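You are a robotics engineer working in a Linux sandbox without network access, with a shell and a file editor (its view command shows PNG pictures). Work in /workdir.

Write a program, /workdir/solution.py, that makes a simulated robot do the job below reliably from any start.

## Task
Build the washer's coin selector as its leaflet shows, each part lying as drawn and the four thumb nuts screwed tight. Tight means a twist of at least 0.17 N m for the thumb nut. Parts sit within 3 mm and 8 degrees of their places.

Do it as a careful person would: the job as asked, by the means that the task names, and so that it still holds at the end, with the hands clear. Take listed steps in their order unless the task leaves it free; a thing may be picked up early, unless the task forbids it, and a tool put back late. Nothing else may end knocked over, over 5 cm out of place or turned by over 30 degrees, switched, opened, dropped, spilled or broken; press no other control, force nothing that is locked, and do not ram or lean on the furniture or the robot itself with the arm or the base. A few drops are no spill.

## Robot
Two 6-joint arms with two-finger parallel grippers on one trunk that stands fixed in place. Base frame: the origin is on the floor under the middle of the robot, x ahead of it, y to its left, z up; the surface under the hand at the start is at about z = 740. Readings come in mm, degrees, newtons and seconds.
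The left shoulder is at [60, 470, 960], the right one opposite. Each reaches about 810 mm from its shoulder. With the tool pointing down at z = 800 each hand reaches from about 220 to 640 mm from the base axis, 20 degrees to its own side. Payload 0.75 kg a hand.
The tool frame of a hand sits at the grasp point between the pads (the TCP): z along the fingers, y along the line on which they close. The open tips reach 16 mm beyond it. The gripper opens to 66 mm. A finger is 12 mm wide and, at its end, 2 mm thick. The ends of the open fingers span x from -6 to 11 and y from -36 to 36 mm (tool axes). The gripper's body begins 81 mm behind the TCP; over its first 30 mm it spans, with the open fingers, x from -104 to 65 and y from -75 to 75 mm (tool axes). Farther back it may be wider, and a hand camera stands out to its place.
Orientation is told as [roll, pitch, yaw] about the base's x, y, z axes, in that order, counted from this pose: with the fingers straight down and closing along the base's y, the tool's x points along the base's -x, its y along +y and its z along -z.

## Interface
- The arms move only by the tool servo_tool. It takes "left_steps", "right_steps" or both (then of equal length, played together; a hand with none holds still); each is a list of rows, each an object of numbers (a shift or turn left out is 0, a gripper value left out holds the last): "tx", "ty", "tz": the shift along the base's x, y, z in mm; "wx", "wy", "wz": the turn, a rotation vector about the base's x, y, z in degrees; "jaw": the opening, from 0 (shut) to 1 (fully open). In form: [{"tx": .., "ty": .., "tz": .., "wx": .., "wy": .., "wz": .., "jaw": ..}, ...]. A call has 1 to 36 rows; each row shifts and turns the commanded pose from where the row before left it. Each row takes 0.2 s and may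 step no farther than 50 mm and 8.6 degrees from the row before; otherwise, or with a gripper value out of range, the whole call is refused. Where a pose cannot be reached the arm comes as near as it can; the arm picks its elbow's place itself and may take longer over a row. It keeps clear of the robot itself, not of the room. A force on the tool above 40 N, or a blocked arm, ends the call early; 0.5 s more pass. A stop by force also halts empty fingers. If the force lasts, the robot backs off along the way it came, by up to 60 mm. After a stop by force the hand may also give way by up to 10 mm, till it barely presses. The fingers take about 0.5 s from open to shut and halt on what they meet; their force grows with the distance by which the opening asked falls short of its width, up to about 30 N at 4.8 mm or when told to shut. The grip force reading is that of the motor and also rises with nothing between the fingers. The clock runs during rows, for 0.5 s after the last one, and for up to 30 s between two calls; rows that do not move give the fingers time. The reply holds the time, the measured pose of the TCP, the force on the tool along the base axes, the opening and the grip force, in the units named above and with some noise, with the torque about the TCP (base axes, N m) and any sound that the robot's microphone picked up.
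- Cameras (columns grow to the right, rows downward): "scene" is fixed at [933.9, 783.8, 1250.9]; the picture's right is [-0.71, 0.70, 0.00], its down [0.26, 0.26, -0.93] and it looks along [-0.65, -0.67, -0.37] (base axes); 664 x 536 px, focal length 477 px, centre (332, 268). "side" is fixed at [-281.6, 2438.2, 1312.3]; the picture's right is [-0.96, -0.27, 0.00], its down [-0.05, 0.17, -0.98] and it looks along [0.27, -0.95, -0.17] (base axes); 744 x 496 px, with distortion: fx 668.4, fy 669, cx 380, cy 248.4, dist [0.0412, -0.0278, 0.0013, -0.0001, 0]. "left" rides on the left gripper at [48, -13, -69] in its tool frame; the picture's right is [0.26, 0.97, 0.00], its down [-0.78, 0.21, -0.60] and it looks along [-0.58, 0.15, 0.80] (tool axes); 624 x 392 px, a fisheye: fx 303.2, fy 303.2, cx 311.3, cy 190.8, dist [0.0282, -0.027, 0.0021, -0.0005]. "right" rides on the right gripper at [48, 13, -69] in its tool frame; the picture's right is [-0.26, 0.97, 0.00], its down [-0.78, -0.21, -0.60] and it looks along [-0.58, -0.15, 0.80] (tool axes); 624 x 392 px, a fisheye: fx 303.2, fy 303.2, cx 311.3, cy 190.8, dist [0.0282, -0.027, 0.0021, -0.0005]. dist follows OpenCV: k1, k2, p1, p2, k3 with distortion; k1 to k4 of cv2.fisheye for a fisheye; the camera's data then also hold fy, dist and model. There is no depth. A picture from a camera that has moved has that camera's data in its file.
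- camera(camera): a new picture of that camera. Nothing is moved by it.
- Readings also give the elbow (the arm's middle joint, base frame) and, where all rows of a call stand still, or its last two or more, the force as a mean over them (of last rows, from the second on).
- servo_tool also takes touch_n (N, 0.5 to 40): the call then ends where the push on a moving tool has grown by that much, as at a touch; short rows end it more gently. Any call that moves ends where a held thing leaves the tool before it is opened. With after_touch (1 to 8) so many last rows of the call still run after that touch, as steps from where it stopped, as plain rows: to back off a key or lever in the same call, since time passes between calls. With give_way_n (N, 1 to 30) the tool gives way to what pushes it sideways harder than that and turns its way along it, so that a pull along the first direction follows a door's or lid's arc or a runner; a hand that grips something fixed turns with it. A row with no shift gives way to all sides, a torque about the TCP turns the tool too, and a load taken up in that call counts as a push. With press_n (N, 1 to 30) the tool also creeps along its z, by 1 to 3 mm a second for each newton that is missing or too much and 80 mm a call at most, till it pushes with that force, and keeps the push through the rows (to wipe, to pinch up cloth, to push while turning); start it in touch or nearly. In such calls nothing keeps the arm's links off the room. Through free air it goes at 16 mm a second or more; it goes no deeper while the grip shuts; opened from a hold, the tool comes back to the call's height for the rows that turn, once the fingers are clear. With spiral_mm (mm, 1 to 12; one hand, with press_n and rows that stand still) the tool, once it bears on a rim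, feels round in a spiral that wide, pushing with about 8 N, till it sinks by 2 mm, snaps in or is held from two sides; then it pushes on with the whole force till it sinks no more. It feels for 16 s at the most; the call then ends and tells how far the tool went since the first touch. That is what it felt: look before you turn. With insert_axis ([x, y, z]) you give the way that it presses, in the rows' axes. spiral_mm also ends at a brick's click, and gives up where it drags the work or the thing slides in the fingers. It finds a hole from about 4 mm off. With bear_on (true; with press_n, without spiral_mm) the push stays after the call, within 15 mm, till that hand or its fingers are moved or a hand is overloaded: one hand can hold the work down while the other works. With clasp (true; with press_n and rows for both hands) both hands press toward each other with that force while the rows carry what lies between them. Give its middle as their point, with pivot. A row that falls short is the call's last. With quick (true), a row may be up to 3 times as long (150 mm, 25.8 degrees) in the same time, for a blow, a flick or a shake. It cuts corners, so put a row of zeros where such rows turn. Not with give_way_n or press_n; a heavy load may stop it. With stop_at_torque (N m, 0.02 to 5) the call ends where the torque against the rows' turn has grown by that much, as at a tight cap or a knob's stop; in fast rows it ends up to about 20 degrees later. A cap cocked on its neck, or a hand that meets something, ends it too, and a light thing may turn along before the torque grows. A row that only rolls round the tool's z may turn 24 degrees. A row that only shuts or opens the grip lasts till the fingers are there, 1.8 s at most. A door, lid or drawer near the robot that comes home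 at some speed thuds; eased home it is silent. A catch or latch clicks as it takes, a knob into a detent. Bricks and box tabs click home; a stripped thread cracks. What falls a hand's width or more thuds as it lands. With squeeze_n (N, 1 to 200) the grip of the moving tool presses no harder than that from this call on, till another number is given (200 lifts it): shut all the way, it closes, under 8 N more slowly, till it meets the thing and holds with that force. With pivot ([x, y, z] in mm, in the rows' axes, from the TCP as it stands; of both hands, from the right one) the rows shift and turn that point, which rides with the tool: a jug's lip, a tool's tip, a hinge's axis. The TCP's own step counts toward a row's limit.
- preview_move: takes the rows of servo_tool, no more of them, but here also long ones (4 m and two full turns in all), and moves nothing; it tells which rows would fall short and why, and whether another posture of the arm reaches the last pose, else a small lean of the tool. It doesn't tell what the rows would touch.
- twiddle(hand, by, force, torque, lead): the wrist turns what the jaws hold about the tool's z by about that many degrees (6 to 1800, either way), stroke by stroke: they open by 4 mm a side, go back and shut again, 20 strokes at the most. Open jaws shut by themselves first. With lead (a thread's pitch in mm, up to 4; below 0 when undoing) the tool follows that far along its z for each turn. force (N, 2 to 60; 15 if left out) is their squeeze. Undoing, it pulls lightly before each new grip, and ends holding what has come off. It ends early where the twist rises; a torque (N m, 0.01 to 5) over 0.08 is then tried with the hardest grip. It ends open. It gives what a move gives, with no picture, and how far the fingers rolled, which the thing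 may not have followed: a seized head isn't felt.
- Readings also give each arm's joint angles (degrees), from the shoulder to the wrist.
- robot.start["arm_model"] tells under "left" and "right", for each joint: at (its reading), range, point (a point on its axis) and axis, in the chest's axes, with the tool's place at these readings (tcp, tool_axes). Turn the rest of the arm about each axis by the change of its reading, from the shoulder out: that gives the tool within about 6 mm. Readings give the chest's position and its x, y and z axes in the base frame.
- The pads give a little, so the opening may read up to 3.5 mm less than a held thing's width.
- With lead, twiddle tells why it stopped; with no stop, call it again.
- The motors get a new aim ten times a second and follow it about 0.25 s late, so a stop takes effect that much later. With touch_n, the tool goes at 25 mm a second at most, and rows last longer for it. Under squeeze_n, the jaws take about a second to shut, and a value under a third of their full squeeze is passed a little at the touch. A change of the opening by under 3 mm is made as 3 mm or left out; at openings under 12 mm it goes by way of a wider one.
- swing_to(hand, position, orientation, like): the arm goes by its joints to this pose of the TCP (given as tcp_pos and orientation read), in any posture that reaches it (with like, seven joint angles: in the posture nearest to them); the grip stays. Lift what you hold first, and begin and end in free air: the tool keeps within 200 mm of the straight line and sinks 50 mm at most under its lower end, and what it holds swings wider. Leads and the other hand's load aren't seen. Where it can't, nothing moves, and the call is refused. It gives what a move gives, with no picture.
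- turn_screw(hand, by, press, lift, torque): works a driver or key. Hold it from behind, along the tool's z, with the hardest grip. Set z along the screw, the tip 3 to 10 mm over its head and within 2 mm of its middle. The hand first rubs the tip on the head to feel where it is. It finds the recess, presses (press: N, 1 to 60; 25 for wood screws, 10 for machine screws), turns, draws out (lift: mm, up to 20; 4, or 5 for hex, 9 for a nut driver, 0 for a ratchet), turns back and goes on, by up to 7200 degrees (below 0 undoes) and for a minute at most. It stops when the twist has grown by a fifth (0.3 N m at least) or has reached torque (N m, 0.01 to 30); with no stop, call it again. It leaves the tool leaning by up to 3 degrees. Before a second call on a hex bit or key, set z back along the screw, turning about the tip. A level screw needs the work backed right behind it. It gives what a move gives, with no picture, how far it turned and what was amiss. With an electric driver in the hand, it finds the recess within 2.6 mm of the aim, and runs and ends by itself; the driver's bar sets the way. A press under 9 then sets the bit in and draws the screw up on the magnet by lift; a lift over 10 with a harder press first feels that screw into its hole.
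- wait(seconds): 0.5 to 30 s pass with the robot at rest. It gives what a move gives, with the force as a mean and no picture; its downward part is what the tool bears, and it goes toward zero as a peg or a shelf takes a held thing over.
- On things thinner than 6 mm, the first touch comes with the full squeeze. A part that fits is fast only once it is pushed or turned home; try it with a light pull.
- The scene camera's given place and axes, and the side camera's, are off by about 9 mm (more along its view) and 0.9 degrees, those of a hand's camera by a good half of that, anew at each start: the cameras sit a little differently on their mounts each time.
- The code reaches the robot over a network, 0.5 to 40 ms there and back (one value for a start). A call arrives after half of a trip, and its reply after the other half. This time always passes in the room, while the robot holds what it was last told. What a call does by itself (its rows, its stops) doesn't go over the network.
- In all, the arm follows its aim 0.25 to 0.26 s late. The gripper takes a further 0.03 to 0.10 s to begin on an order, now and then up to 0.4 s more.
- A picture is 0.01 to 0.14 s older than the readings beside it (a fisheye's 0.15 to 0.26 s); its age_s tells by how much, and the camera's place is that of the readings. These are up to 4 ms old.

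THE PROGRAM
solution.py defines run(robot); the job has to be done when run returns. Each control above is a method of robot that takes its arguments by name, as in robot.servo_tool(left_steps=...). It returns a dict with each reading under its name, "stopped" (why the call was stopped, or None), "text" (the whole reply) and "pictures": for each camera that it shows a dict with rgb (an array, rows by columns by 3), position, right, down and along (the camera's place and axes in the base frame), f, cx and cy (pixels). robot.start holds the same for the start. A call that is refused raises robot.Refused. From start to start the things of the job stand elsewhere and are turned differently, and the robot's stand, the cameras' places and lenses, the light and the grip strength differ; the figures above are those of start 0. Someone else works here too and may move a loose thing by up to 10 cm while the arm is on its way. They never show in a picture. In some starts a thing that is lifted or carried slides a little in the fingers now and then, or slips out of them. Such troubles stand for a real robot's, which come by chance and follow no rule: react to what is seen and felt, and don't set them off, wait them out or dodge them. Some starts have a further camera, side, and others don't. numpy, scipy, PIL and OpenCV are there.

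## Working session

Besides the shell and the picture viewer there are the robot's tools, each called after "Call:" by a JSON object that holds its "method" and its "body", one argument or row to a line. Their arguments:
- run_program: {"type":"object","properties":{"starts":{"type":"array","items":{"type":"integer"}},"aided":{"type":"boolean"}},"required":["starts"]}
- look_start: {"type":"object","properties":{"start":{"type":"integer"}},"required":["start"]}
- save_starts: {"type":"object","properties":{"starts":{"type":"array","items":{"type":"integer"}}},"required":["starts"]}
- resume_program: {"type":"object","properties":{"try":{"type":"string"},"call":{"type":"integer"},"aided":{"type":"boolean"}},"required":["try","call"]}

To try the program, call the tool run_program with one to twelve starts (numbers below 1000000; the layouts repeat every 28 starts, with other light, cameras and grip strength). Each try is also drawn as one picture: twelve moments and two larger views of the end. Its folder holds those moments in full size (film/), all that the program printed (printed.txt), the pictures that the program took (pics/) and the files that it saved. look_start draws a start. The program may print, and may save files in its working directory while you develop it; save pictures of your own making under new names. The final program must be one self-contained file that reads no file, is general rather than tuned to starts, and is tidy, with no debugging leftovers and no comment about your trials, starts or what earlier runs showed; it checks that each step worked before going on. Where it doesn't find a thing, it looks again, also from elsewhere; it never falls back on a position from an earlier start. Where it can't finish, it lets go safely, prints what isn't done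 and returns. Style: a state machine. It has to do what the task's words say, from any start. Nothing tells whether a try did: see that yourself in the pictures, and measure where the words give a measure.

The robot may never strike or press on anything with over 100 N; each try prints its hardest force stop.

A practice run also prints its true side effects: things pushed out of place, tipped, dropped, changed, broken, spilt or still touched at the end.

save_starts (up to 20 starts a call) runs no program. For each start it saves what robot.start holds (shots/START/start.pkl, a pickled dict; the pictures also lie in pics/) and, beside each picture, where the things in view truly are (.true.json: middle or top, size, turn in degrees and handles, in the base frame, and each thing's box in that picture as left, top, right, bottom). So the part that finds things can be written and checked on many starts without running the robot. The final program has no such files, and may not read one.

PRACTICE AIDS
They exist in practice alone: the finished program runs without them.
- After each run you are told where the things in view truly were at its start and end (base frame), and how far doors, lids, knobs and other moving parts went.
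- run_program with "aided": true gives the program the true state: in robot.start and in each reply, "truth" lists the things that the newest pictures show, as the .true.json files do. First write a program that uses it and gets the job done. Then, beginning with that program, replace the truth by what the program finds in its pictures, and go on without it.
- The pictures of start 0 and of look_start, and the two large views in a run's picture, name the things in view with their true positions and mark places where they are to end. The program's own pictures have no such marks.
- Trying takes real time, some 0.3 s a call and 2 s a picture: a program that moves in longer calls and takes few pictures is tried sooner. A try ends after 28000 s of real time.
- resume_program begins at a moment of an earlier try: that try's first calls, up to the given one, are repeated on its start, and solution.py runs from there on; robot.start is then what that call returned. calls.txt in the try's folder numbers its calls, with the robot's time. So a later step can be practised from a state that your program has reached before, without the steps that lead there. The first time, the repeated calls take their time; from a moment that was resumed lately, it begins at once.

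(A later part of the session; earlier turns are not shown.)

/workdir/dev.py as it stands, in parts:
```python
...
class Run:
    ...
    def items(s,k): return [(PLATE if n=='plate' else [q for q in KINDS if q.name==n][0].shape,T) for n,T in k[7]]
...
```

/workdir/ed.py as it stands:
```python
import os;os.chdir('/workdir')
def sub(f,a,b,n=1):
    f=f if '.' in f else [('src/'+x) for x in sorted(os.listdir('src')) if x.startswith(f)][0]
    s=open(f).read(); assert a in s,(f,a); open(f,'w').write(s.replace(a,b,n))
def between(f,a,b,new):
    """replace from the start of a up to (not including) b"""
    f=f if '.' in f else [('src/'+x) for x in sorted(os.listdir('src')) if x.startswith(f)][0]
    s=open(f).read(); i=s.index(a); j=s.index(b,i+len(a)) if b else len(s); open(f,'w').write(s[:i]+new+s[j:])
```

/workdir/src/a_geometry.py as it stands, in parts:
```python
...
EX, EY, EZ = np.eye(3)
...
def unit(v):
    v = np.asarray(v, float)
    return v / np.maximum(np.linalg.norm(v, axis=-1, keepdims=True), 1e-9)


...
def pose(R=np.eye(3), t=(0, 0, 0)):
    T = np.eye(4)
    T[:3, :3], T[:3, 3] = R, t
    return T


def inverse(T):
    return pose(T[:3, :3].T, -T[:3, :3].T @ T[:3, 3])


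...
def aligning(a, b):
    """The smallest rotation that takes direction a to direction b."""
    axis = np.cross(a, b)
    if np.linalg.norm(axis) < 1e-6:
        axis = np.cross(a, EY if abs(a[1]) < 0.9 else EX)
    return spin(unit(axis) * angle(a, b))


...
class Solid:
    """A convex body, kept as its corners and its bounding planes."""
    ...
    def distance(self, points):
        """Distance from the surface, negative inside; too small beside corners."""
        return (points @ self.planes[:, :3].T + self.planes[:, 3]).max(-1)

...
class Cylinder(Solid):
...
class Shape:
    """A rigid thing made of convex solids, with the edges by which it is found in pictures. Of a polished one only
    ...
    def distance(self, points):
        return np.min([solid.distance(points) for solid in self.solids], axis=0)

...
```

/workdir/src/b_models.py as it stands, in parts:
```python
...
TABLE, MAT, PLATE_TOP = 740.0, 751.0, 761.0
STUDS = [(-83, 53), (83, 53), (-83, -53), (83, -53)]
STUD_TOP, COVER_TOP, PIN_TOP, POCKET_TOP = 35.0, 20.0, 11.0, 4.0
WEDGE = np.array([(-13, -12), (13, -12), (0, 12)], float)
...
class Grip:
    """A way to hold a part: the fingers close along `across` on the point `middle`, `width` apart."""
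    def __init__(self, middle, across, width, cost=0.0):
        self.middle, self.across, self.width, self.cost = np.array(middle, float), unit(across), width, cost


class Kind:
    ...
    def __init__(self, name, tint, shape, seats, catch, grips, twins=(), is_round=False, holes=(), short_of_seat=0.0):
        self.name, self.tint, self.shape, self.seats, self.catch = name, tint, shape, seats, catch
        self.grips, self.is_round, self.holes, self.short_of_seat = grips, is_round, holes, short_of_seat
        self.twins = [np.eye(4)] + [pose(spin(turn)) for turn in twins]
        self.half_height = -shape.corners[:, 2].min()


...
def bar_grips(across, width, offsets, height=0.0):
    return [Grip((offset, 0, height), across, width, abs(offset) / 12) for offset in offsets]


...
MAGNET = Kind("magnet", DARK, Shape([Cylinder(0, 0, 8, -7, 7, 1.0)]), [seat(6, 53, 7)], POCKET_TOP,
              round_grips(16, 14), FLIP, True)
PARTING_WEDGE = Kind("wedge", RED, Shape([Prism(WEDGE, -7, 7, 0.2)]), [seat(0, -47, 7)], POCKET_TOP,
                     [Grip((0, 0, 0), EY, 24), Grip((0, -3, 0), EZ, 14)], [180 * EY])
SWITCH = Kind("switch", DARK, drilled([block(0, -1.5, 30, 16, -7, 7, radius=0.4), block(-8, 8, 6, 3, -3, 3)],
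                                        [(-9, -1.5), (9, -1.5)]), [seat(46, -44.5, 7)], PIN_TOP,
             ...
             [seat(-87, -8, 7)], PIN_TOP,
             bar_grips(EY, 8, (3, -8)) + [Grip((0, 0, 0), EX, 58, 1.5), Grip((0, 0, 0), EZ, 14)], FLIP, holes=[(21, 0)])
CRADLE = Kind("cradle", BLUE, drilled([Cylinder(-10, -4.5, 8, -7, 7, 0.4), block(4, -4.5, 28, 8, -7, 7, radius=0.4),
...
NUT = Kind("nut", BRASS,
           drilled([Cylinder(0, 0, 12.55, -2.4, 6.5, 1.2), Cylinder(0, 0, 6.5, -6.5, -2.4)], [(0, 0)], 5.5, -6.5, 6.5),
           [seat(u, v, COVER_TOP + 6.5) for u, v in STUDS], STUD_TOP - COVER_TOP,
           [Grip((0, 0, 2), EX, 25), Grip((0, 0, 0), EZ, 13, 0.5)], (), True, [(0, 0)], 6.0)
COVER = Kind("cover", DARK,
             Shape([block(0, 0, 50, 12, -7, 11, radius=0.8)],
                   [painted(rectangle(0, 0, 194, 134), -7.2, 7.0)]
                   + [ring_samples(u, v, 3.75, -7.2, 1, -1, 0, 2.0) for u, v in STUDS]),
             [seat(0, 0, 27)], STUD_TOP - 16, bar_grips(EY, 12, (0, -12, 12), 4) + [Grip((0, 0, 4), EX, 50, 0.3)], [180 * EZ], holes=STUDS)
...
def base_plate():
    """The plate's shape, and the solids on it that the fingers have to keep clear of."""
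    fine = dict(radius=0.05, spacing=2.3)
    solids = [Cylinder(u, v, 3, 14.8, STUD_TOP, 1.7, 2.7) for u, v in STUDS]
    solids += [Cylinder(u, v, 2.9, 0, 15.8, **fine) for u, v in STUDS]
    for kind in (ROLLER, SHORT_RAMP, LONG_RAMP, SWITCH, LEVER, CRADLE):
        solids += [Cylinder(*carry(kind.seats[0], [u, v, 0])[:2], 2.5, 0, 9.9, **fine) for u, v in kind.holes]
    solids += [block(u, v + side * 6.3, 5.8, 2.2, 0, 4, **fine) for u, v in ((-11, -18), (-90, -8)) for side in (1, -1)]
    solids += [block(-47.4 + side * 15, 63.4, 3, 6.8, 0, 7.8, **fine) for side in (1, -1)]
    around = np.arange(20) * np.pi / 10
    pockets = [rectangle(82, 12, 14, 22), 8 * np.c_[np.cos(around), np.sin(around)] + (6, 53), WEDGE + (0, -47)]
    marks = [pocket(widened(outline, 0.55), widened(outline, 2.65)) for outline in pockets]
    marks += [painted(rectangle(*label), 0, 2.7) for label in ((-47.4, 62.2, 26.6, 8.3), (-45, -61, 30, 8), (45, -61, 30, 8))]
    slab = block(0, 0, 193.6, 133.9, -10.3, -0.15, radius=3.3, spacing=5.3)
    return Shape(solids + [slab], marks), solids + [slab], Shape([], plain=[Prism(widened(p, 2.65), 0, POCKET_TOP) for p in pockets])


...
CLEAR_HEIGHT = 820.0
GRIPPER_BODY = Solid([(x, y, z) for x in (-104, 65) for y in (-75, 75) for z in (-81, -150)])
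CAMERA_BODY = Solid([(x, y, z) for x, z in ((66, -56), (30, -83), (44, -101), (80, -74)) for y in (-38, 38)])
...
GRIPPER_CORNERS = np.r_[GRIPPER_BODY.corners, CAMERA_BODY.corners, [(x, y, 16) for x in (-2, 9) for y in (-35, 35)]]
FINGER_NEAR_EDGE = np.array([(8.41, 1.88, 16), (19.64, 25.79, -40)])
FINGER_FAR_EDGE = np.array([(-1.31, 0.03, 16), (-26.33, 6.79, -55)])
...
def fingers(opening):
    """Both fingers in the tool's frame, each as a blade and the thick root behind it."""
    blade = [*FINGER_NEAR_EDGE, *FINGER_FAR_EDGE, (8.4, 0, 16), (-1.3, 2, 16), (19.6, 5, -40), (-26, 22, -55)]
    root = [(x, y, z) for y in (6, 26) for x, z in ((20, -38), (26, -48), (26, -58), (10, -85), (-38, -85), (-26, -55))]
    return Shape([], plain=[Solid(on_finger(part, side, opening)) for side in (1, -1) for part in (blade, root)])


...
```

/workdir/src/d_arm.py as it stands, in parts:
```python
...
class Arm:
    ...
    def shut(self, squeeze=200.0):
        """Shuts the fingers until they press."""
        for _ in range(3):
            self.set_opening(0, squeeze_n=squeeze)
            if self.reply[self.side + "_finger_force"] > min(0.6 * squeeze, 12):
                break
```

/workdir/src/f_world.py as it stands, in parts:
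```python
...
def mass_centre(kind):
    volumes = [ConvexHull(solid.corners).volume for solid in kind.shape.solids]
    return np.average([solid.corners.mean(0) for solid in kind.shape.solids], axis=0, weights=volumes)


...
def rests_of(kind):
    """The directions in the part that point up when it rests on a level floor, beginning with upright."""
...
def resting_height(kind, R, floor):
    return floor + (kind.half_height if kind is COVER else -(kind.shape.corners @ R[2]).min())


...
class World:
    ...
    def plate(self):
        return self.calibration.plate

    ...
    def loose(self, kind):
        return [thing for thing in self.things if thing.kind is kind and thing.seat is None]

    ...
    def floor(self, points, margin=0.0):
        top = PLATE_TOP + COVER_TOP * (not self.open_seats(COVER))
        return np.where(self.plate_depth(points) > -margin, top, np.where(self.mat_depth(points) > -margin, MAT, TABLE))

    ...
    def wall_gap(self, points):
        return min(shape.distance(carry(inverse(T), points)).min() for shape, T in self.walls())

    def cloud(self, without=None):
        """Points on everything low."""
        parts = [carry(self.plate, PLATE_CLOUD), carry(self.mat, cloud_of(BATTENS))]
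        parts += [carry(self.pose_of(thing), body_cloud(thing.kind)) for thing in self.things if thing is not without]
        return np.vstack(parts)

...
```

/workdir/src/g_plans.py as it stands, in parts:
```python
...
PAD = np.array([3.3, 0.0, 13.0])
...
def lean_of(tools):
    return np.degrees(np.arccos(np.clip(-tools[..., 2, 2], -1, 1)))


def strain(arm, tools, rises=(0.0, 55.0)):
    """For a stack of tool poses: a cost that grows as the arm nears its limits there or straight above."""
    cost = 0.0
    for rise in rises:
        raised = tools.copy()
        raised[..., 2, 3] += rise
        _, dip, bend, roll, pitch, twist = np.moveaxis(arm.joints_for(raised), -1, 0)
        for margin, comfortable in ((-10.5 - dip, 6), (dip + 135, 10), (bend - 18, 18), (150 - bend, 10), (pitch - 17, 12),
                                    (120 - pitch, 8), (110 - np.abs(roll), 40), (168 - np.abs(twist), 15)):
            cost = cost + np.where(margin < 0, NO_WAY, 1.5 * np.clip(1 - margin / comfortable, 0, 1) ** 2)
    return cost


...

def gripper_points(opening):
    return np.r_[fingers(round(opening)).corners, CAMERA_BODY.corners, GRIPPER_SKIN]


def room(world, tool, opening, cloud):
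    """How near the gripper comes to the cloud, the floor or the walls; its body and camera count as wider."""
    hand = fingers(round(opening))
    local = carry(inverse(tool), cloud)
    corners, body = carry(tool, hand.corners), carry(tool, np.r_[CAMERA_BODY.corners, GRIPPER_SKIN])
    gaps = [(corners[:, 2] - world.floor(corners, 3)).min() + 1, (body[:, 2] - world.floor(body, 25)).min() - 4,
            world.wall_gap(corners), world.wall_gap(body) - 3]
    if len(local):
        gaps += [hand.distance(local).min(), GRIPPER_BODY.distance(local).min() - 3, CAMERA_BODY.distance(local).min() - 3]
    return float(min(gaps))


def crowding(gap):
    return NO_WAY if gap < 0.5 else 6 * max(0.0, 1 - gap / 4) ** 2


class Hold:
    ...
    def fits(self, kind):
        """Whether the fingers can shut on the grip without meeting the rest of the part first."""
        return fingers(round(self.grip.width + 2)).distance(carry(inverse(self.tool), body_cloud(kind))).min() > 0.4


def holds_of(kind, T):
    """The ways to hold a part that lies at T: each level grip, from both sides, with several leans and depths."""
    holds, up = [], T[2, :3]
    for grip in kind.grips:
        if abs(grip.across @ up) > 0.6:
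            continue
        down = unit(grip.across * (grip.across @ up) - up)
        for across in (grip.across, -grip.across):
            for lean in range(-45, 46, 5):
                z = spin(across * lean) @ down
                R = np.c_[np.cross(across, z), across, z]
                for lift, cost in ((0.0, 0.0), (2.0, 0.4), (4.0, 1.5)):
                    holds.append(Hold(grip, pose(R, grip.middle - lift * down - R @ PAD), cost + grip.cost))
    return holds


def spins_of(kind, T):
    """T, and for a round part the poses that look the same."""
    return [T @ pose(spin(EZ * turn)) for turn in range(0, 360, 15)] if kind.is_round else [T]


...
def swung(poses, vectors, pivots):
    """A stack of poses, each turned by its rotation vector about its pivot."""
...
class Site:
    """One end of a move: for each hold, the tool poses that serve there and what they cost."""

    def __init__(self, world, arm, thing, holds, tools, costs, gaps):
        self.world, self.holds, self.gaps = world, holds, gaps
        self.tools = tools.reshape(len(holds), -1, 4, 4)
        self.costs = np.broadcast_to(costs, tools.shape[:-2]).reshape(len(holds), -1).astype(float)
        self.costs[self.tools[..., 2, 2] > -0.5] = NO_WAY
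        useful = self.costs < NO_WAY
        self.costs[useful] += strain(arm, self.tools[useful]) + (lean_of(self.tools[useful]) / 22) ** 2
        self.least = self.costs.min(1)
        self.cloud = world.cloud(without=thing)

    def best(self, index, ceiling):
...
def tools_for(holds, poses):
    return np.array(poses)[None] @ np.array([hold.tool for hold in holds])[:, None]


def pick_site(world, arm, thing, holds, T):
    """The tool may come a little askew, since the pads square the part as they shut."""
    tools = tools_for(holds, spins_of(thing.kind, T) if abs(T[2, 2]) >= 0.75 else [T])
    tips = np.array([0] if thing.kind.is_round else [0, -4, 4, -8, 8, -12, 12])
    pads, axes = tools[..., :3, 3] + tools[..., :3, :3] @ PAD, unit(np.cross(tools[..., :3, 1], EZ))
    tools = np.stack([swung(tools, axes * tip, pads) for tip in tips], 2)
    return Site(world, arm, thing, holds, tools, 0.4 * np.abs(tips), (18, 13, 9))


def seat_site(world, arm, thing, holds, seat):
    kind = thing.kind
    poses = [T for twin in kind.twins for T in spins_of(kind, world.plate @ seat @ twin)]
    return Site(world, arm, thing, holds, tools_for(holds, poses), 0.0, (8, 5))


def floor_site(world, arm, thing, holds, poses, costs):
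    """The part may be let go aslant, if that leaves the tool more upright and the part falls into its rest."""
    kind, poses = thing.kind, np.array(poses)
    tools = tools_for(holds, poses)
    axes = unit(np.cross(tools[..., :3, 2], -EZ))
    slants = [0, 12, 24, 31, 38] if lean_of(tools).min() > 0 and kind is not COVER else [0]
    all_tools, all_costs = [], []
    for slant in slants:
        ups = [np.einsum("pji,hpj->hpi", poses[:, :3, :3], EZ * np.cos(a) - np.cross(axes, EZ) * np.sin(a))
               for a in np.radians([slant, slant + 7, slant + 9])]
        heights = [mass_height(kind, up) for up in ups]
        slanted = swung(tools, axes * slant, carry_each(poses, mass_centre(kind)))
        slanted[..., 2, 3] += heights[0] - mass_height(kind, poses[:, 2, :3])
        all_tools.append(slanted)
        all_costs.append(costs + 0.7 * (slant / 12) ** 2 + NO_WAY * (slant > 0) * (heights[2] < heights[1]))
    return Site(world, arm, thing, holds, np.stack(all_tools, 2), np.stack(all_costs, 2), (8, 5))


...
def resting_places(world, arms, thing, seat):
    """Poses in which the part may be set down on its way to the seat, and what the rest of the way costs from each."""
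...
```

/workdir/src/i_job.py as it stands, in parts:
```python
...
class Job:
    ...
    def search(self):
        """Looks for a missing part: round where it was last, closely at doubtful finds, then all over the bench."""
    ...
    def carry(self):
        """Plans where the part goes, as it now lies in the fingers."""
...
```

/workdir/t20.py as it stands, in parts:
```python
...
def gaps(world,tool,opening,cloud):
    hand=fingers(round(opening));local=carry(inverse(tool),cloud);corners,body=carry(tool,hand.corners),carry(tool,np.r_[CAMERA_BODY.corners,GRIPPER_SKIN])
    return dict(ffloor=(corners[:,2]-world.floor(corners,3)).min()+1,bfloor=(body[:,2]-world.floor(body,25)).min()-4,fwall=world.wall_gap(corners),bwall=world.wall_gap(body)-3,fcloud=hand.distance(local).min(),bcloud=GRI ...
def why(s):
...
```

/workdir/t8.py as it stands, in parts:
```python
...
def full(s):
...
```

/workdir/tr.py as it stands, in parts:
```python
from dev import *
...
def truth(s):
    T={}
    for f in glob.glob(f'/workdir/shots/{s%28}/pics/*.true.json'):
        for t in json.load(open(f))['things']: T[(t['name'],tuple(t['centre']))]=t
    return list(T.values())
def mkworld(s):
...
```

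View /workdir/pics/m1.png

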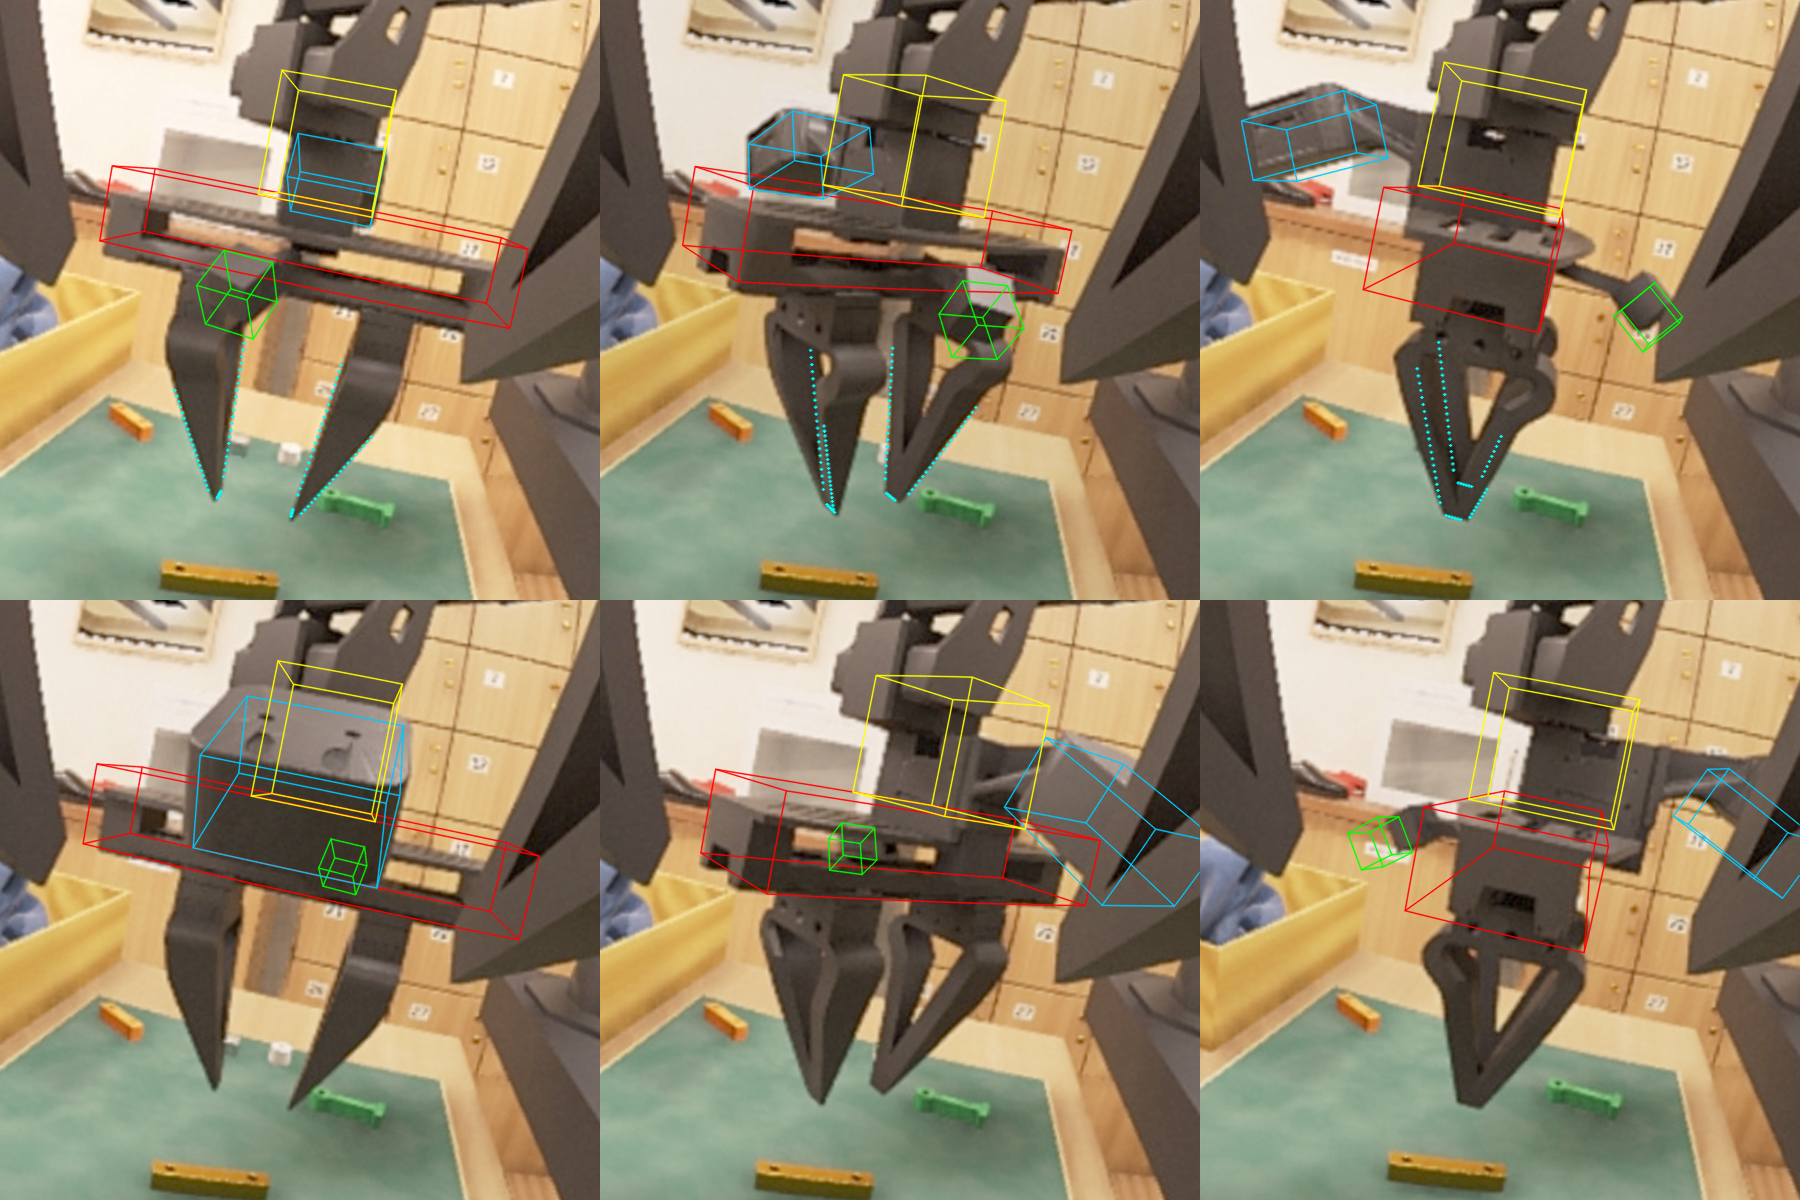

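```bash
cd /workdir; cp -r src src_bak2
python3 - <<'E'
from ed import *
between('b','GRIPPER_BODY = ','FINGER_NEAR_EDGE =','''# Behind the fingers, in the tool's frame: their rail, the wrist, the hand camera, and the bracket opposite it.
BODY_SOLIDS = [Solid([(x, side * y, z) for x, y in ((-26, 76), (12, 76), (-36, 25), (27, 25)) for side in (1, -1) for z in (-68, -103)])]
BODY_SOLIDS += [Solid([(x, y, z) for x, z in profile for y in (-half, half)]) for half, profile in (
    (28, ((-42, -103), (27, -103), (27, -190), (-42, -190))),
    (26, ((66, -76), (50, -63), (20, -92), (20, -102), (54, -92))),
    (24, ((-98, -92), (-109, -118), (-70, -138), (-30, -130), (-30, -108))))]
GRIPPER_BODY = Shape([], plain=BODY_SOLIDS)
GRIPPER_SKIN = np.vstack([(solid.corners[:, None] + solid.corners)[np.triu_indices(len(solid.corners))] / 2 for solid in BODY_SOLIDS])
GRIPPER_CORNERS = np.r_[GRIPPER_BODY.corners, [(x, y, 16) for x in (-2, 9) for y in (-35, 35)]]
''')
sub('b','STUD_TOP, COVER_TOP, PIN_TOP, POCKET_TOP = 35.0,','STUD_TOP, COVER_TOP, PIN_TOP, POCKET_TOP = 37.0,')
sub('b','Cylinder(u, v, 3, 14.8, STUD_TOP, 1.7, 2.7)','Cylinder(u, v, 3, 14.8, STUD_TOP - 2, 1.7, 2.7)')
sub('b','''[Grip((0, 0, 0), EY, 24), Grip((0, -3, 0), EZ, 14)], [180 * EY])''','''[Grip((0, 0, 0), EY, 24), Grip((0, -3, 0), EZ, 14)]
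                     + [Grip((2.95 * side, -6.55, 0), (-24 * side, 13, 0), 22.9, 0.3) for side in (1, -1)], [180 * EY])''')
sub('b','''[Grip((0, 0, 0), EX, 58, 1.5), Grip((0, 0, 0), EZ, 14)]''','''[Grip((0, 0, 0), EZ, 14)]''')
between('g','def gripper_points','def room','')
between('g','def room','def crowding','''def room(world, tool, opening, cloud):
    """How near the gripper comes to the cloud, the floor or the walls; its body counts as a little wider."""
    hand = fingers(round(opening))
    local = carry(inverse(tool), cloud)
    corners, body = carry(tool, hand.corners), carry(tool, GRIPPER_SKIN)
    gaps = [(corners[:, 2] - world.floor(corners, 3)).min() + 1, (body[:, 2] - world.floor(body, 15)).min() - 4,
            world.wall_gap(corners), world.wall_gap(body) - 3]
    if len(local):
        gaps += [hand.distance(local).min(), GRIPPER_BODY.distance(local).min() - 3]
    return float(min(gaps))


''')
sub('g','(-10.5 - dip, 6)','(-9.2 - dip, 7)')
sub('g','(pitch - 17, 12)','(pitch - 15, 14)')
sub('g','range(-45, 46, 5)','range(-50, 51, 5)')
sub('g','''    def __init__(self, world, arm, thing, holds, tools, costs, gaps):''','''    def __init__(self, world, arm, cloud, holds, tools, costs, gaps):''')
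sub('g','''        self.world, self.holds, self.gaps = world, holds, gaps''','''        self.world, self.cloud, self.holds, self.gaps = world, cloud, holds, gaps''')
sub('g','''        self.cloud = world.cloud(without=thing)
''','')
between('g','def pick_site','def seat_site','''def pick_site(world, arm, thing, holds, T):
    """The tool may come askew, tipped or turned about the upright, since the pads square the part as they shut."""
    is_upright = abs(T[2, 2]) >= 0.75
    tools = tools_for(holds, spins_of(thing.kind, T) if is_upright else [T])
    skews = [0] if thing.kind.is_round and is_upright else range(-40, 41, 8)
    errors = [(tip, skew) for tip in ([0] if len(skews) == 1 else range(-12, 13, 4)) for skew in skews]
    pads, axes = tools[..., :3, 3] + tools[..., :3, :3] @ PAD, unit(np.cross(tools[..., :3, 1], EZ))
    tools = np.stack([swung(swung(tools, axes * tip, pads), 0 * axes + EZ * skew, pads) for tip, skew in errors], 2)
    return Site(world, arm, world.cloud(), holds, tools, np.abs(errors) @ [0.4, 0.35], (18, 13, 9, 28))


''')
sub('g','return Site(world, arm, thing, holds, tools_for(holds, poses), 0.0, (8, 5))','return Site(world, arm, world.cloud(without=thing), holds, tools_for(holds, poses), 0.0, (8, 5))')
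sub('g','return Site(world, arm, thing, holds, np.stack(all_tools, 2)','return Site(world, arm, world.cloud(without=thing), holds, np.stack(all_tools, 2)')
sub('t20.py','''np.r_[CAMERA_BODY.corners,GRIPPER_SKIN]''','GRIPPER_SKIN')
sub('t20.py',''',ccloud=CAMERA_BODY.distance(local).min()-3''','')
E
grep -n "CAMERA_BODY\|gripper_points\|STUD_TOP" src/*.py; time python3 t8.py 2>&1 | cut -c1-600
```

```text
src/b_models.py:7:STUD_TOP, COVER_TOP, PIN_TOP, POCKET_TOP = 37.0, 20.0, 11.0, 4.0
src/b_models.py:85:              [seat(u, v, 8) for u, v in STUDS], STUD_TOP, round_grips(14, 16), FLIP, True, [(0, 0)])
src/b_models.py:88:           [seat(u, v, COVER_TOP + 6.5) for u, v in STUDS], STUD_TOP - COVER_TOP,
src/b_models.py:94:             [seat(0, 0, 27)], STUD_TOP - 16, bar_grips(EY, 12, (0, -12, 12), 4) + [Grip((0, 0, 4), EX, 50, 0.3)], [180 * EZ], holes=STUDS)
src/b_models.py:116:    solids = [Cylinder(u, v, 3, 14.8, STUD_TOP - 2, 1.7, 2.7) for u, v in STUDS]
0 (5s): long ramp r9(17,19,w12)>[325  30]s12T0 r2(20,20,w12) | lever r5(25,25,w8) | cover l5(30,30,w12)
1 (6s): wedge l8(30,30,w24) | lever r5(25,25,w8) | cradle r28(25,26,w36)>[ 435 -410]s0T90 r24(45,45,w36)>[ 435 -410]s0T0 r1(10,10,w36) | cover l5(30,30,w12)
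2 (27s): wedge r33(28,25,w14)>[ 405 -310]s0T90 r26(0,0,w14)>[ 405 -310]s0T90 r31(0,0,w14)>[ 405 -310]s0T90 r36(0,0,w14)>[ 405 -310]s0T90 | lever r7(0,0,w8)>[345 -10]s0T0 l2(0,0,w8) | cradle r6(0,0,w8)>[345 -10]s0T0 l1(0,0,w36) | spacer l6(30,30,w14)
3 (4s): short ramp r15(45,45,w48)>[325 -10]s0T180 r0(0,0,w12) | lever r8(0,0,w8)>[345 -40]s0T0 l2(5,5,w8) | cradle r12(19,35,w36)>[335 -20]s12T0 r1(10,10,w36) | cover l5(30,30,w12)
4 (8s): roller r6(35,35,w18) | short ramp r6(30,30,w48) | long ramp l16(32,30,w12) | anvil r6(25,25,w22) | switch r11(35,35,w16)>[325   0]s0T0 l0(0,0,w16) | lever r7(0,0,w8)>[335 -40]s0T0 l2(0,0,w8) | spacer l14(45,45,w14)>[355 230]s0T180 l0(0,0,w14) | nut l7(13,20,w25)>[345  10]s12T0 l0(0,0,w25)
5 (13s): long ramp r6(0,0,w12)>[365 -10]s0T0 l1(10,10,w12) | magnet r8(35,35,w16) | lever r11(11,10,w8)>[365 -10]s0T0 l2(0,0,w8) | cradle r11(30,30,w36)>[365   0]s0T0 l1(0,0,w36)
6 (10s): long ramp r9(40,40,w12) | magnet r9(35,35,w16) | lever r9(15,15,w8)>[395  60]s0T0 l3(10,10,w8) | cradle r9(30,30,w8) | spacer l6(35,35,w14) | cover l6(35,35,w12) | nut l11(35,35,w25)
7 (35s): long ramp l5(25,25,w12) | magnet r8(35,35,w16) | wedge l27(30,30,w14)>[395 220]s0T90 l26(0,0,w14)>[395 220]s0T90 l31(0,0,w14)>[395 220]s0T90 l36(0,0,w14)>[395 220]s0T90 | switch r6(35,35,w16) | lever r7(0,0,w8)>[345  10]s0T0 l2(0,0,w8) | spacer l5(35,35,w14)
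8 (7s): long ramp l24(28,25,w12) | magnet r8(35,35,w16) | lever r7(0,0,w8)>[345  40]s0T0 l2(0,0,w8) | cradle r6(0,0,w8)>[335  30]s0T0 l1(0,0,w25) | spacer l14(45,45,w14)>[325  20]s0T0 l0(5,5,w14) | spacer l5(35,35,w14)
9 (8s): roller r18(30,60,w18)>[325 -30]s0T180 l2(20,20,w18) | long ramp r6(0,0,w12)>[345 -50]s0T0 l1(10,10,w12) | magnet l12(24,25,w16)>[ 335 -100]s12T0 l4(20,20,w16) | lever r7(0,0,w8)>[345 -50]s0T0 l2(5,5,w8) | cradle r14(30,30,w25)>[335 -40]s0T0 l1(0,0,w25) | spacer l5(35,35,w14)
10 (5s): long ramp r12(28,25,w12) | lever r5(30,30,w8) | spacer l15(40,40,w14)>[325 -10]s0T0 r0(5,5,w14) | spacer l8(40,40,w14) | cover l5(30,30,w12)
11 (11s): long ramp r10(16,15,w12)>[345  10]s0T0 l1(10,10,w12) | magnet r8(35,35,w16) | wedge r6(20,20,w22.9) | lever r7(0,0,w8)>[345  10]s0T0 l2(0,0,w8) | cradle l26(35,35,w14)>[345 170]s0T90 l24(45,45,w36)>[345 170]s0T0 l1(0,0,w25) | spacer l5(35,35,w14)
12 (7s): long ramp l21(30,32,w12)>[345 120]s12T0 l1(10,10,w12) | magnet r8(35,35,w16) | wedge l26(41,42,w22.9)>[405 440]s24T0 l2(0,0,w24) | lever r7(5,5,w8)>[345  60]s0T0 l2(0,0,w8) | spacer l5(35,35,w14)
13 (2s): wedge r5(20,20,w24) | lever r7(0,0,w8)>[335 -50]s0T0 l2(5,5,w8) | cradle r8(20,20,w25)>[315  40]s0T0 l1(0,0,w36) | spacer l5(35,35,w14)
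14 (9s): lever NONE | spacer l16(45,45,w14)>[405 320]s0T180 l2(20,20,w14) | cover l5(30,30,w12)
15 (10s): long ramp r11(30,28,w12)>[ 435 -350]s12T0 r2(20,20,w12) | lever r5(25,25,w8) | spacer l5(0,0,w14)>[345 -10]s0T0 r0(5,5,w14) | cover l5(30,30,w12) | nut l13(30,30,w25)
16 (8s): magnet r8(35,35,w16) | wedge r14(25,25,w22.9)>[345  10]s0T0 l2(0,0,w24) | lever r7(0,0,w8)>[345  10]s0T0 l2(0,0,w8)
17 (7s): long ramp r11(35,35,w12) | magnet NONE | switch r22(22,22,w30)>[ 445 -340]s0T90 r20(46,45,w30)>[315 -40]s0T0 r1(10,10,w16) | lever r30(0,0,w8)>[ 435 -130]s0T0 l11(36,35,w8) | spacer l14(45,45,w14)>[365 250]s0T180 l0(5,5,w14)
18 (4s): roller r6(35,35,w18) | short ramp r5(25,25,w48) | long ramp r19(30,30,w12)>[ 395 -120]s0T0 l10(35,35,w12) | anvil r6(25,25,w14) | magnet l7(30,30,w16) | wedge l13(40,40,w22.9) | lever r8(0,0,w8)>[385 -30]s0T0 l2(5,5,w8) | cradle r6(0,0,w8)>[385 -30]s0T0 l1(10,10,w36)
19 (3s): cradle r5(8,0,w8) | spacer l5(0,0,w14)>[325  10]s0T0 r0(0,0,w14) | cover l10(30,30,w12)>[ 305 -180]s0T0 r0(0,0,w12)
20 (3s): lever r5(10,10,w8) | cover l5(0,0,w12)>[305  30]s0T0 r0(0,0,w12) | nut l6(35,35,w25) | nut r6(30,30,w25)
21 (5s): long ramp r35(35,35,w12)>[335 -90]s12T0 r2(20,20,w12) | lever r10(29,8,w8)>[335 -80]s0T0 l3(10,10,w8) | spacer r7(35,35,w14) | cover l5(30,30,w12)
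22 (11s): wedge r12(40,40,w22.9) | lever NONE | spacer l15(45,45,w14)>[335 -60]s0T180 r1(15,15,w14) | cover l5(5,5,w12)>[305  30]s0T0 r0(0,0,w12)
23 (11s): magnet l6(25,25,w16) | wedge r21(28,25,w22.9)>[305   0]s0T0 l2(0,0,w24) | lever r5(30,30,w8)
24 (15s): anvil r7(11,6,w14)>[335 -30]s0T0 r2(0,0,w14) | lever r5(30,30,w8) | spacer l5(0,0,w14)>[335 -30]s0T0 r0(5,5,w14) | cover l5(30,30,w12) | nut NONE
25 (6s): magnet r5(25,25,w16) | lever r7(0,0,w8)>[345  20]s0T0 l2(0,0,w8) | spacer r10(45,45,w14)
26 (9s): long ramp r7(20,20,w12)>[345   0]s0T0 l1(10,10,w12) | magnet r9(35,35,w16) | lever r7(0,0,w8)>[345   0]s0T0 l2(0,0,w8) | cradle r6(0,0,w8)>[345   0]s0T0 l1(0,0,w36) | spacer l5(35,35,w14) | spacer l10(40,40,w14)
27 (5s): wedge r5(6,5,w22.9) | lever r5(30,30,w8)
real	2m13.176s
user	4m11.239s
sys	0m1.788s
```

```bash
cd /workdir; python3 - <<'E'
from ed import *
sub('b','((-26, 76), (12, 76), (-36, 25), (27, 25)) for side in (1, -1) for z in (-68, -103)','((-26, 74), (12, 74), (-36, 25), (27, 25)) for side in (1, -1) for z in (-78, -103)')
sub('b','''bar_grips(EY, 8, (3, -8)) + [Grip((0, 0, 0), EZ, 14)]''','''bar_grips(EY, 8, (3, -8)) + [Grip((0, 0, 0), EX, 58, 14.0), Grip((0, 0, 0), EZ, 14)]''')
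E
python3 t8.py 2 7 14 22 17 24 2>&1 | cut -c1-600; python3 t20.py 14 17 22 24
```

```text
2 (28s): wedge r33(28,25,w14)>[ 405 -310]s0T90 r26(0,0,w14)>[ 405 -310]s0T90 r31(0,0,w14)>[ 405 -310]s0T90 r36(0,0,w14)>[ 405 -310]s0T90 | lever r7(0,0,w8)>[345 -10]s0T0 l2(0,0,w8) | cradle r6(0,0,w8)>[345 -10]s0T0 l1(0,0,w36) | spacer l6(30,30,w14)
7 (43s): long ramp l5(25,25,w12) | magnet r8(35,35,w16) | wedge l27(30,30,w14)>[395 220]s0T90 l26(0,0,w14)>[395 220]s0T90 l31(0,0,w14)>[395 220]s0T90 l36(0,0,w14)>[395 220]s0T90 | switch r6(35,35,w16) | lever r7(0,0,w8)>[345  10]s0T0 l2(0,0,w8) | spacer l5(35,35,w14)
14 (12s): lever r29(25,41,w58)>[355  60]s24T180 l2(5,5,w8) | spacer l16(45,45,w14)>[405 320]s0T180 l2(20,20,w14) | cover l5(30,30,w12)
22 (13s): wedge r12(40,40,w22.9) | lever r29(25,41,w58)>[355   0]s24T180 r2(5,5,w8) | spacer l15(45,45,w14)>[335 -60]s0T180 r1(15,15,w14) | cover l5(5,5,w12)>[305  30]s0T0 r0(0,0,w12)
17 (10s): long ramp r11(35,35,w12) | magnet NONE | switch r22(22,22,w30)>[ 445 -340]s0T90 r20(46,45,w30)>[315 -40]s0T0 r1(10,10,w16) | lever r30(0,0,w8)>[ 435 -130]s0T0 l11(36,35,w8) | spacer l14(45,45,w14)>[365 250]s0T180 l0(5,5,w14)
24 (16s): anvil r7(11,6,w14)>[335 -30]s0T0 r2(0,0,w14) | lever r5(30,30,w8) | spacer l5(0,0,w14)>[335 -30]s0T0 r0(5,5,w14) | cover l5(30,30,w12) | nut NONE
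17 magnet [633.  28. 747.] tilt 0 yaw-radial 127 d724 depth -13 n38 gap -1.8 bcloud lean 45 w16
24 nut [580.  18. 757.] tilt 0 yaw-radial -59 d689 depth 40 n234 gap -1.9 fcloud lean 35 w25
```

```bash
cd /workdir; cat > t22.py <<'E'
from t20 import *
w,arms=full(7);th=w.loose(PARTING_WEDGE)[0];k=th.kind
print([r.round(2) for r in rests_of(k)],mass_centre(k))
for up in rests_of(k)[1:]:
  R=aligning(up,EZ);th.T=pose(R,[395,220,resting_height(k,R,MAT)])
  holds=holds_of(k,th.T);poses,costs=resting_places(w,arms,th,k.seats[0]);print(len(poses),costs.min())
  n=len(poses)//sum(1 for _ in set(tuple(p[2,:3].round(1)) for p in poses))
  for arm in arms:
    site=floor_site(w,arm,th,holds,poses[:2*n],costs[:2*n]);print(arm.side,np.sort(site.least)[:5])
    for i in np.argsort(site.least)[:3]:
        v=site.costs[i].argmin();print(holds[i].grip.width,holds[i].fits(k),lean_of(site.tools[i,v]),site.tools[i,v][:3,3],{a:round(b,1) for a,b in gaps(w,site.tools[i,v],holds[i].grip.width+5,site.cloud).items()})
for s,k in((17,MAGNET),(24,NUT)):
    w,arms=full(s);print(w.plate[:3,3],[(t.kind.name,t.T[:3,3]) for t in w.things if np.linalg.norm(t.T[:2,3]-[600,20])<130])
E
python3 t22.py
```

```text
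[array([0., 0., 1.]), array([ 0.88, -0.48,  0.  ]), array([-0.,  1., -0.])] [ 0. -4.  0.]
432 1.9
left [5.21 5.21 5.21 5.21 5.21]
24 True 40.00000000000001 [354.43  15.44 765.84] {'ffloor': np.float64(2.7), 'bfloor': np.float64(8.3), 'fwall': np.float64(229.9), 'bwall': np.float64(198.3), 'fcloud': np.float64(20.4), 'bcloud': np.float64(-1.0)}
24 True 40.00000000000001 [356.16  16.44 765.84] {'ffloor': np.float64(2.7), 'bfloor': np.float64(8.3), 'fwall': np.float64(230.9), 'bwall': np.float64(196.8), 'fcloud': np.float64(19.5), 'bcloud': np.float64(0.4)}
24 True 40.00000000000001 [357.89  17.44 765.84] {'ffloor': np.float64(2.7), 'bfloor': np.float64(8.3), 'fwall': np.float64(231.9), 'bwall': np.float64(195.3), 'fcloud': np.float64(18.7), 'bcloud': np.float64(2.0)}
right [5.21 5.21 5.21 5.21 5.21]
24 True 40.00000000000001 [350.44   0.57 765.84] {'ffloor': np.float64(2.7), 'bfloor': np.float64(18.3), 'fwall': np.float64(217.6), 'bwall': np.float64(186.0), 'fcloud': np.float64(10.3), 'bcloud': np.float64(5.1)}
24 True 40.00000000000001 [351.44  -1.16 765.84] {'ffloor': np.float64(2.7), 'bfloor': np.float64(18.3), 'fwall': np.float64(216.6), 'bwall': np.float64(184.3), 'fcloud': np.float64(10.3), 'bcloud': np.float64(6.3)}
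24 True 40.00000000000001 [352.44  -2.89 765.84] {'ffloor': np.float64(2.7), 'bfloor': np.float64(18.3), 'fwall': np.float64(215.6), 'bwall': np.float64(182.5), 'fcloud': np.float64(10.3), 'bcloud': np.float64(7.6)}
432 1.9
left [4.22 4.22 4.22 4.22 4.22]
22.9 True 28.000000000000007 [350.35   6.58 774.28] {'ffloor': np.float64(6.2), 'bfloor': np.float64(41.4), 'fwall': np.float64(231.0), 'bwall': np.float64(202.7), 'fcloud': np.float64(30.2), 'bcloud': np.float64(30.6)}
22.9 True 28.000000000000007 [348.68   5.56 773.87] {'ffloor': np.float64(5.8), 'bfloor': np.float64(41.0), 'fwall': np.float64(232.6), 'bwall': np.float64(204.4), 'fcloud': np.float64(29.7), 'bcloud': np.float64(30.2)}
22.9 True 28.000000000000007 [347.01   4.53 773.45] {'ffloor': np.float64(5.4), 'bfloor': np.float64(40.6), 'fwall': np.float64(234.3), 'bwall': np.float64(206.0), 'fcloud': np.float64(29.3), 'bcloud': np.float64(28.9)}
right [4.22 4.22 4.22 4.22 4.22]
22.9 True 28.000000000000007 [344.71   3.66 774.28] {'ffloor': np.float64(6.2), 'bfloor': np.float64(41.4), 'fwall': np.float64(240.9), 'bwall': np.float64(197.4), 'fcloud': np.float64(34.7), 'bcloud': np.float64(10.6)}
22.9 True 28.000000000000007 [342.99   4.59 773.87] {'ffloor': np.float64(5.8), 'bfloor': np.float64(41.0), 'fwall': np.float64(241.9), 'bwall': np.float64(198.4), 'fcloud': np.float64(36.0), 'bcloud': np.float64(10.6)}
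22.9 True 28.000000000000007 [341.27   5.52 773.45] {'ffloor': np.float64(5.4), 'bfloor': np.float64(40.6), 'fwall': np.float64(242.8), 'bwall': np.float64(199.3), 'fcloud': np.float64(36.4), 'bcloud': np.float64(10.5)}
[485.  50. 761.] [('magnet', array([633.,  28., 747.]))]
[485. -50. 761.] [('nut', array([580.,  18., 757.]))]
```

```bash
cd /workdir; python3 - <<'E'
from ed import *
between('g','def room','def crowding','''def room(world, tool, opening, cloud):
    """How near the fingers come to the cloud, the floor or the walls, or half of how near the gripper's body comes."""
    hand = fingers(round(opening))
    local = carry(inverse(tool), cloud)
    corners, body = carry(tool, hand.corners), carry(tool, GRIPPER_SKIN)
    gaps = [(corners[:, 2] - world.floor(corners, 3)).min() + 1, (body[:, 2] - world.floor(body, 6)).min() / 2,
            world.wall_gap(corners), world.wall_gap(body) / 2]
    if len(local):
        gaps += [hand.distance(local).min(), GRIPPER_BODY.distance(local).min() / 2]
    return float(min(gaps))


''')
sub('g','''    slants = [0, 12, 24, 31, 38] if lean_of(tools).min() > 0 and kind is not COVER else [0]
''','')
sub('g','for slant in slants:','for slant in [0] if kind is COVER else [0, 12, 24, 31, 38]:')
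sub('g','NO_WAY * (slant > 0) * (heights[2] < heights[1]))','NO_WAY * (slant > 0) * ((heights[2] < heights[1]) | (lean_of(tools) < slant)))')
sub('t20.py','(body[:,2]-world.floor(body,25)).min()-4','(body[:,2]-world.floor(body,6)).min()/2')
sub('t20.py','world.wall_gap(body)-3','world.wall_gap(body)/2')
sub('t20.py','GRIPPER_BODY.distance(local).min()-3','GRIPPER_BODY.distance(local).min()/2')
E
python3 t8.py 2 7 14 22 17 24 2>&1 | cut -c1-600
```

```text
2 (14s): wedge r29(26,51,w22.9)>[345  10]s24T180 l2(0,0,w24) | lever r7(0,0,w8)>[345 -10]s0T0 l2(0,0,w8) | cradle r6(0,0,w8)>[345 -10]s0T0 l1(0,0,w36) | spacer l6(30,30,w14)
7 (18s): long ramp l5(25,25,w12) | magnet r8(35,35,w16) | wedge l25(40,59,w14)>[345  10]s31T0 l2(0,0,w24) | switch r6(35,35,w16) | lever r7(0,0,w8)>[345  10]s0T0 l2(0,0,w8) | spacer l5(35,35,w14)
14 (12s): lever r29(25,41,w58)>[355  60]s24T180 l2(5,5,w8) | spacer l14(40,38,w14)>[405 320]s12T180 l2(20,20,w14) | cover l5(30,30,w12)
22 (13s): wedge r12(40,40,w22.9) | lever r29(25,41,w58)>[ 415 -340]s24T180 r2(5,5,w8) | spacer l13(40,38,w14)>[335 -60]s12T180 r1(15,15,w14) | cover l5(5,5,w12)>[305  30]s0T0 r0(0,0,w12)
17 (11s): long ramp r11(35,35,w12) | magnet l19(45,45,w16) | switch r22(22,10,w30)>[ 445 -340]s12T90 r18(41,38,w30)>[315 -40]s12T0 r1(10,10,w16) | lever r30(0,0,w8)>[ 435 -130]s0T0 l11(36,35,w8) | spacer l13(40,38,w14)>[345 -10]s12T180 l0(5,5,w14)
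24 (17s): anvil r7(11,6,w14)>[335 -30]s0T0 r2(0,0,w14) | lever r5(30,30,w8) | spacer l5(0,0,w14)>[335 -30]s0T0 r0(5,5,w14) | cover l5(30,30,w12) | nut NONE
```

```bash
cd /workdir; for f in runs/028_start*/notes.txt; do echo $f; awk '/== /{st=$3" "$4" "$5} /slid\?/{print st, $0}' $f | cut -c1-120 | head -14; done; python3 - <<'E'
import re,glob,collections
d=collections.defaultdict(list)
for f in glob.glob('/workdir/runs/028_start*/notes.txt'):
    for l in open(f):
        m=re.search(r'== (\w+) (.*) (left|right)',l)
        if m: k=m[2]
        m=re.search(r'  load ([\d.]+)',l)
        if m: d[k].append(float(m[1]))
import numpy as np
for k,v in d.items(): print(k,len(v),np.percentile(v,[0,10,50,90]).round(2))
E
```

```text
runs/028_start10/notes.txt
runs/028_start16/notes.txt
insert nut left [643]   slid? 0.17 0.73 [-0.44 35.23  0.22  0.04  0.51  2.49]
insert nut left [683]   slid? 0.34 0.53 [ 0.1  -1.03 -0.08 -0.38 -0.03 -6.14]
insert nut left [685]   slid? 0.34 0.66 [-0.04 -1.23 -0.09 -0.96  0.21 -2.23]
insert nut left [803]   slid? 0.29 0.75 [-0.01 -0.18  0.18 -1.44  0.12 -2.48]
insert nut left [808]   slid? 0.29 0.68 [-0.48 -0.76 -0.02  0.29 -0.   -5.19]
runs/028_start19/notes.txt
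insert cover right [574]   slid? 0.46 0.54 [ 0.86  1.32  0.74  0.99  0.55 -4.22]
insert nut right [606]   slid? 0.49 0.79 [-0.59 14.44  0.04  1.24  0.18 -2.4 ]
runs/028_start27/notes.txt
grasp lever right [335]   slid? 0.37 0.67 [ 0.89 -1.43 -0.45 -2.93 -0.08 -2.89]
insert spacer right [483]   slid? 0.36 0.76 [-0.08 14.52  0.02  0.86  0.17 -2.61]
insert nut right [749]   slid? 0.30 0.73 [-0.46 21.    0.08 -0.35  0.03 -3.75]
insert nut left [1199]   slid? 0.49 0.62 [-1.22  6.7  -0.15 -1.19  0.16 -0.17]
insert nut left [1207]   slid? 0.18 0.31 [ -0.45 -22.88  -0.16   0.26  -0.69   0.41]
runs/028_start5/notes.txt
insert magnet right [254]   slid? 0.49 0.58 [-0.78 12.66  0.77  1.54 -0.81  0.82]
insert nut left [983]   slid? 0.50 0.59 [ -0.43 -10.81  -0.91  -1.46  -0.05   0.93]
runs/028_start6/notes.txt
insert wedge right [362]   slid? 0.46 0.78 [ 0.48 -6.45 -0.15 -2.25  0.34  7.  ]
grasp spacer left [586]   slid? 0.21 0.70 [-0.33 -0.76  0.11 -1.53  0.04 -1.56]
roller 44 [0.55 0.64 0.76 0.81]
short ramp 37 [0.81 0.83 0.86 0.89]
long ramp 44 [0.72 0.74 0.78 0.82]
anvil 42 [0.64 0.7  0.8  0.86]
magnet 98 [0.49 0.61 0.72 0.81]
wedge 41 [0.54 0.64 0.82 0.92]
switch 42 [0.53 0.59 0.79 0.85]
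lever 47 [0.62 0.67 0.74 0.78]
cradle 46 [0.69 0.75 0.78 0.8 ]
spacer 178 [0.54 0.61 0.72 0.81]
cover 35 [0.46 0.55 0.59 0.79]
nut 174 [0.31 0.62 0.69 0.76]
```

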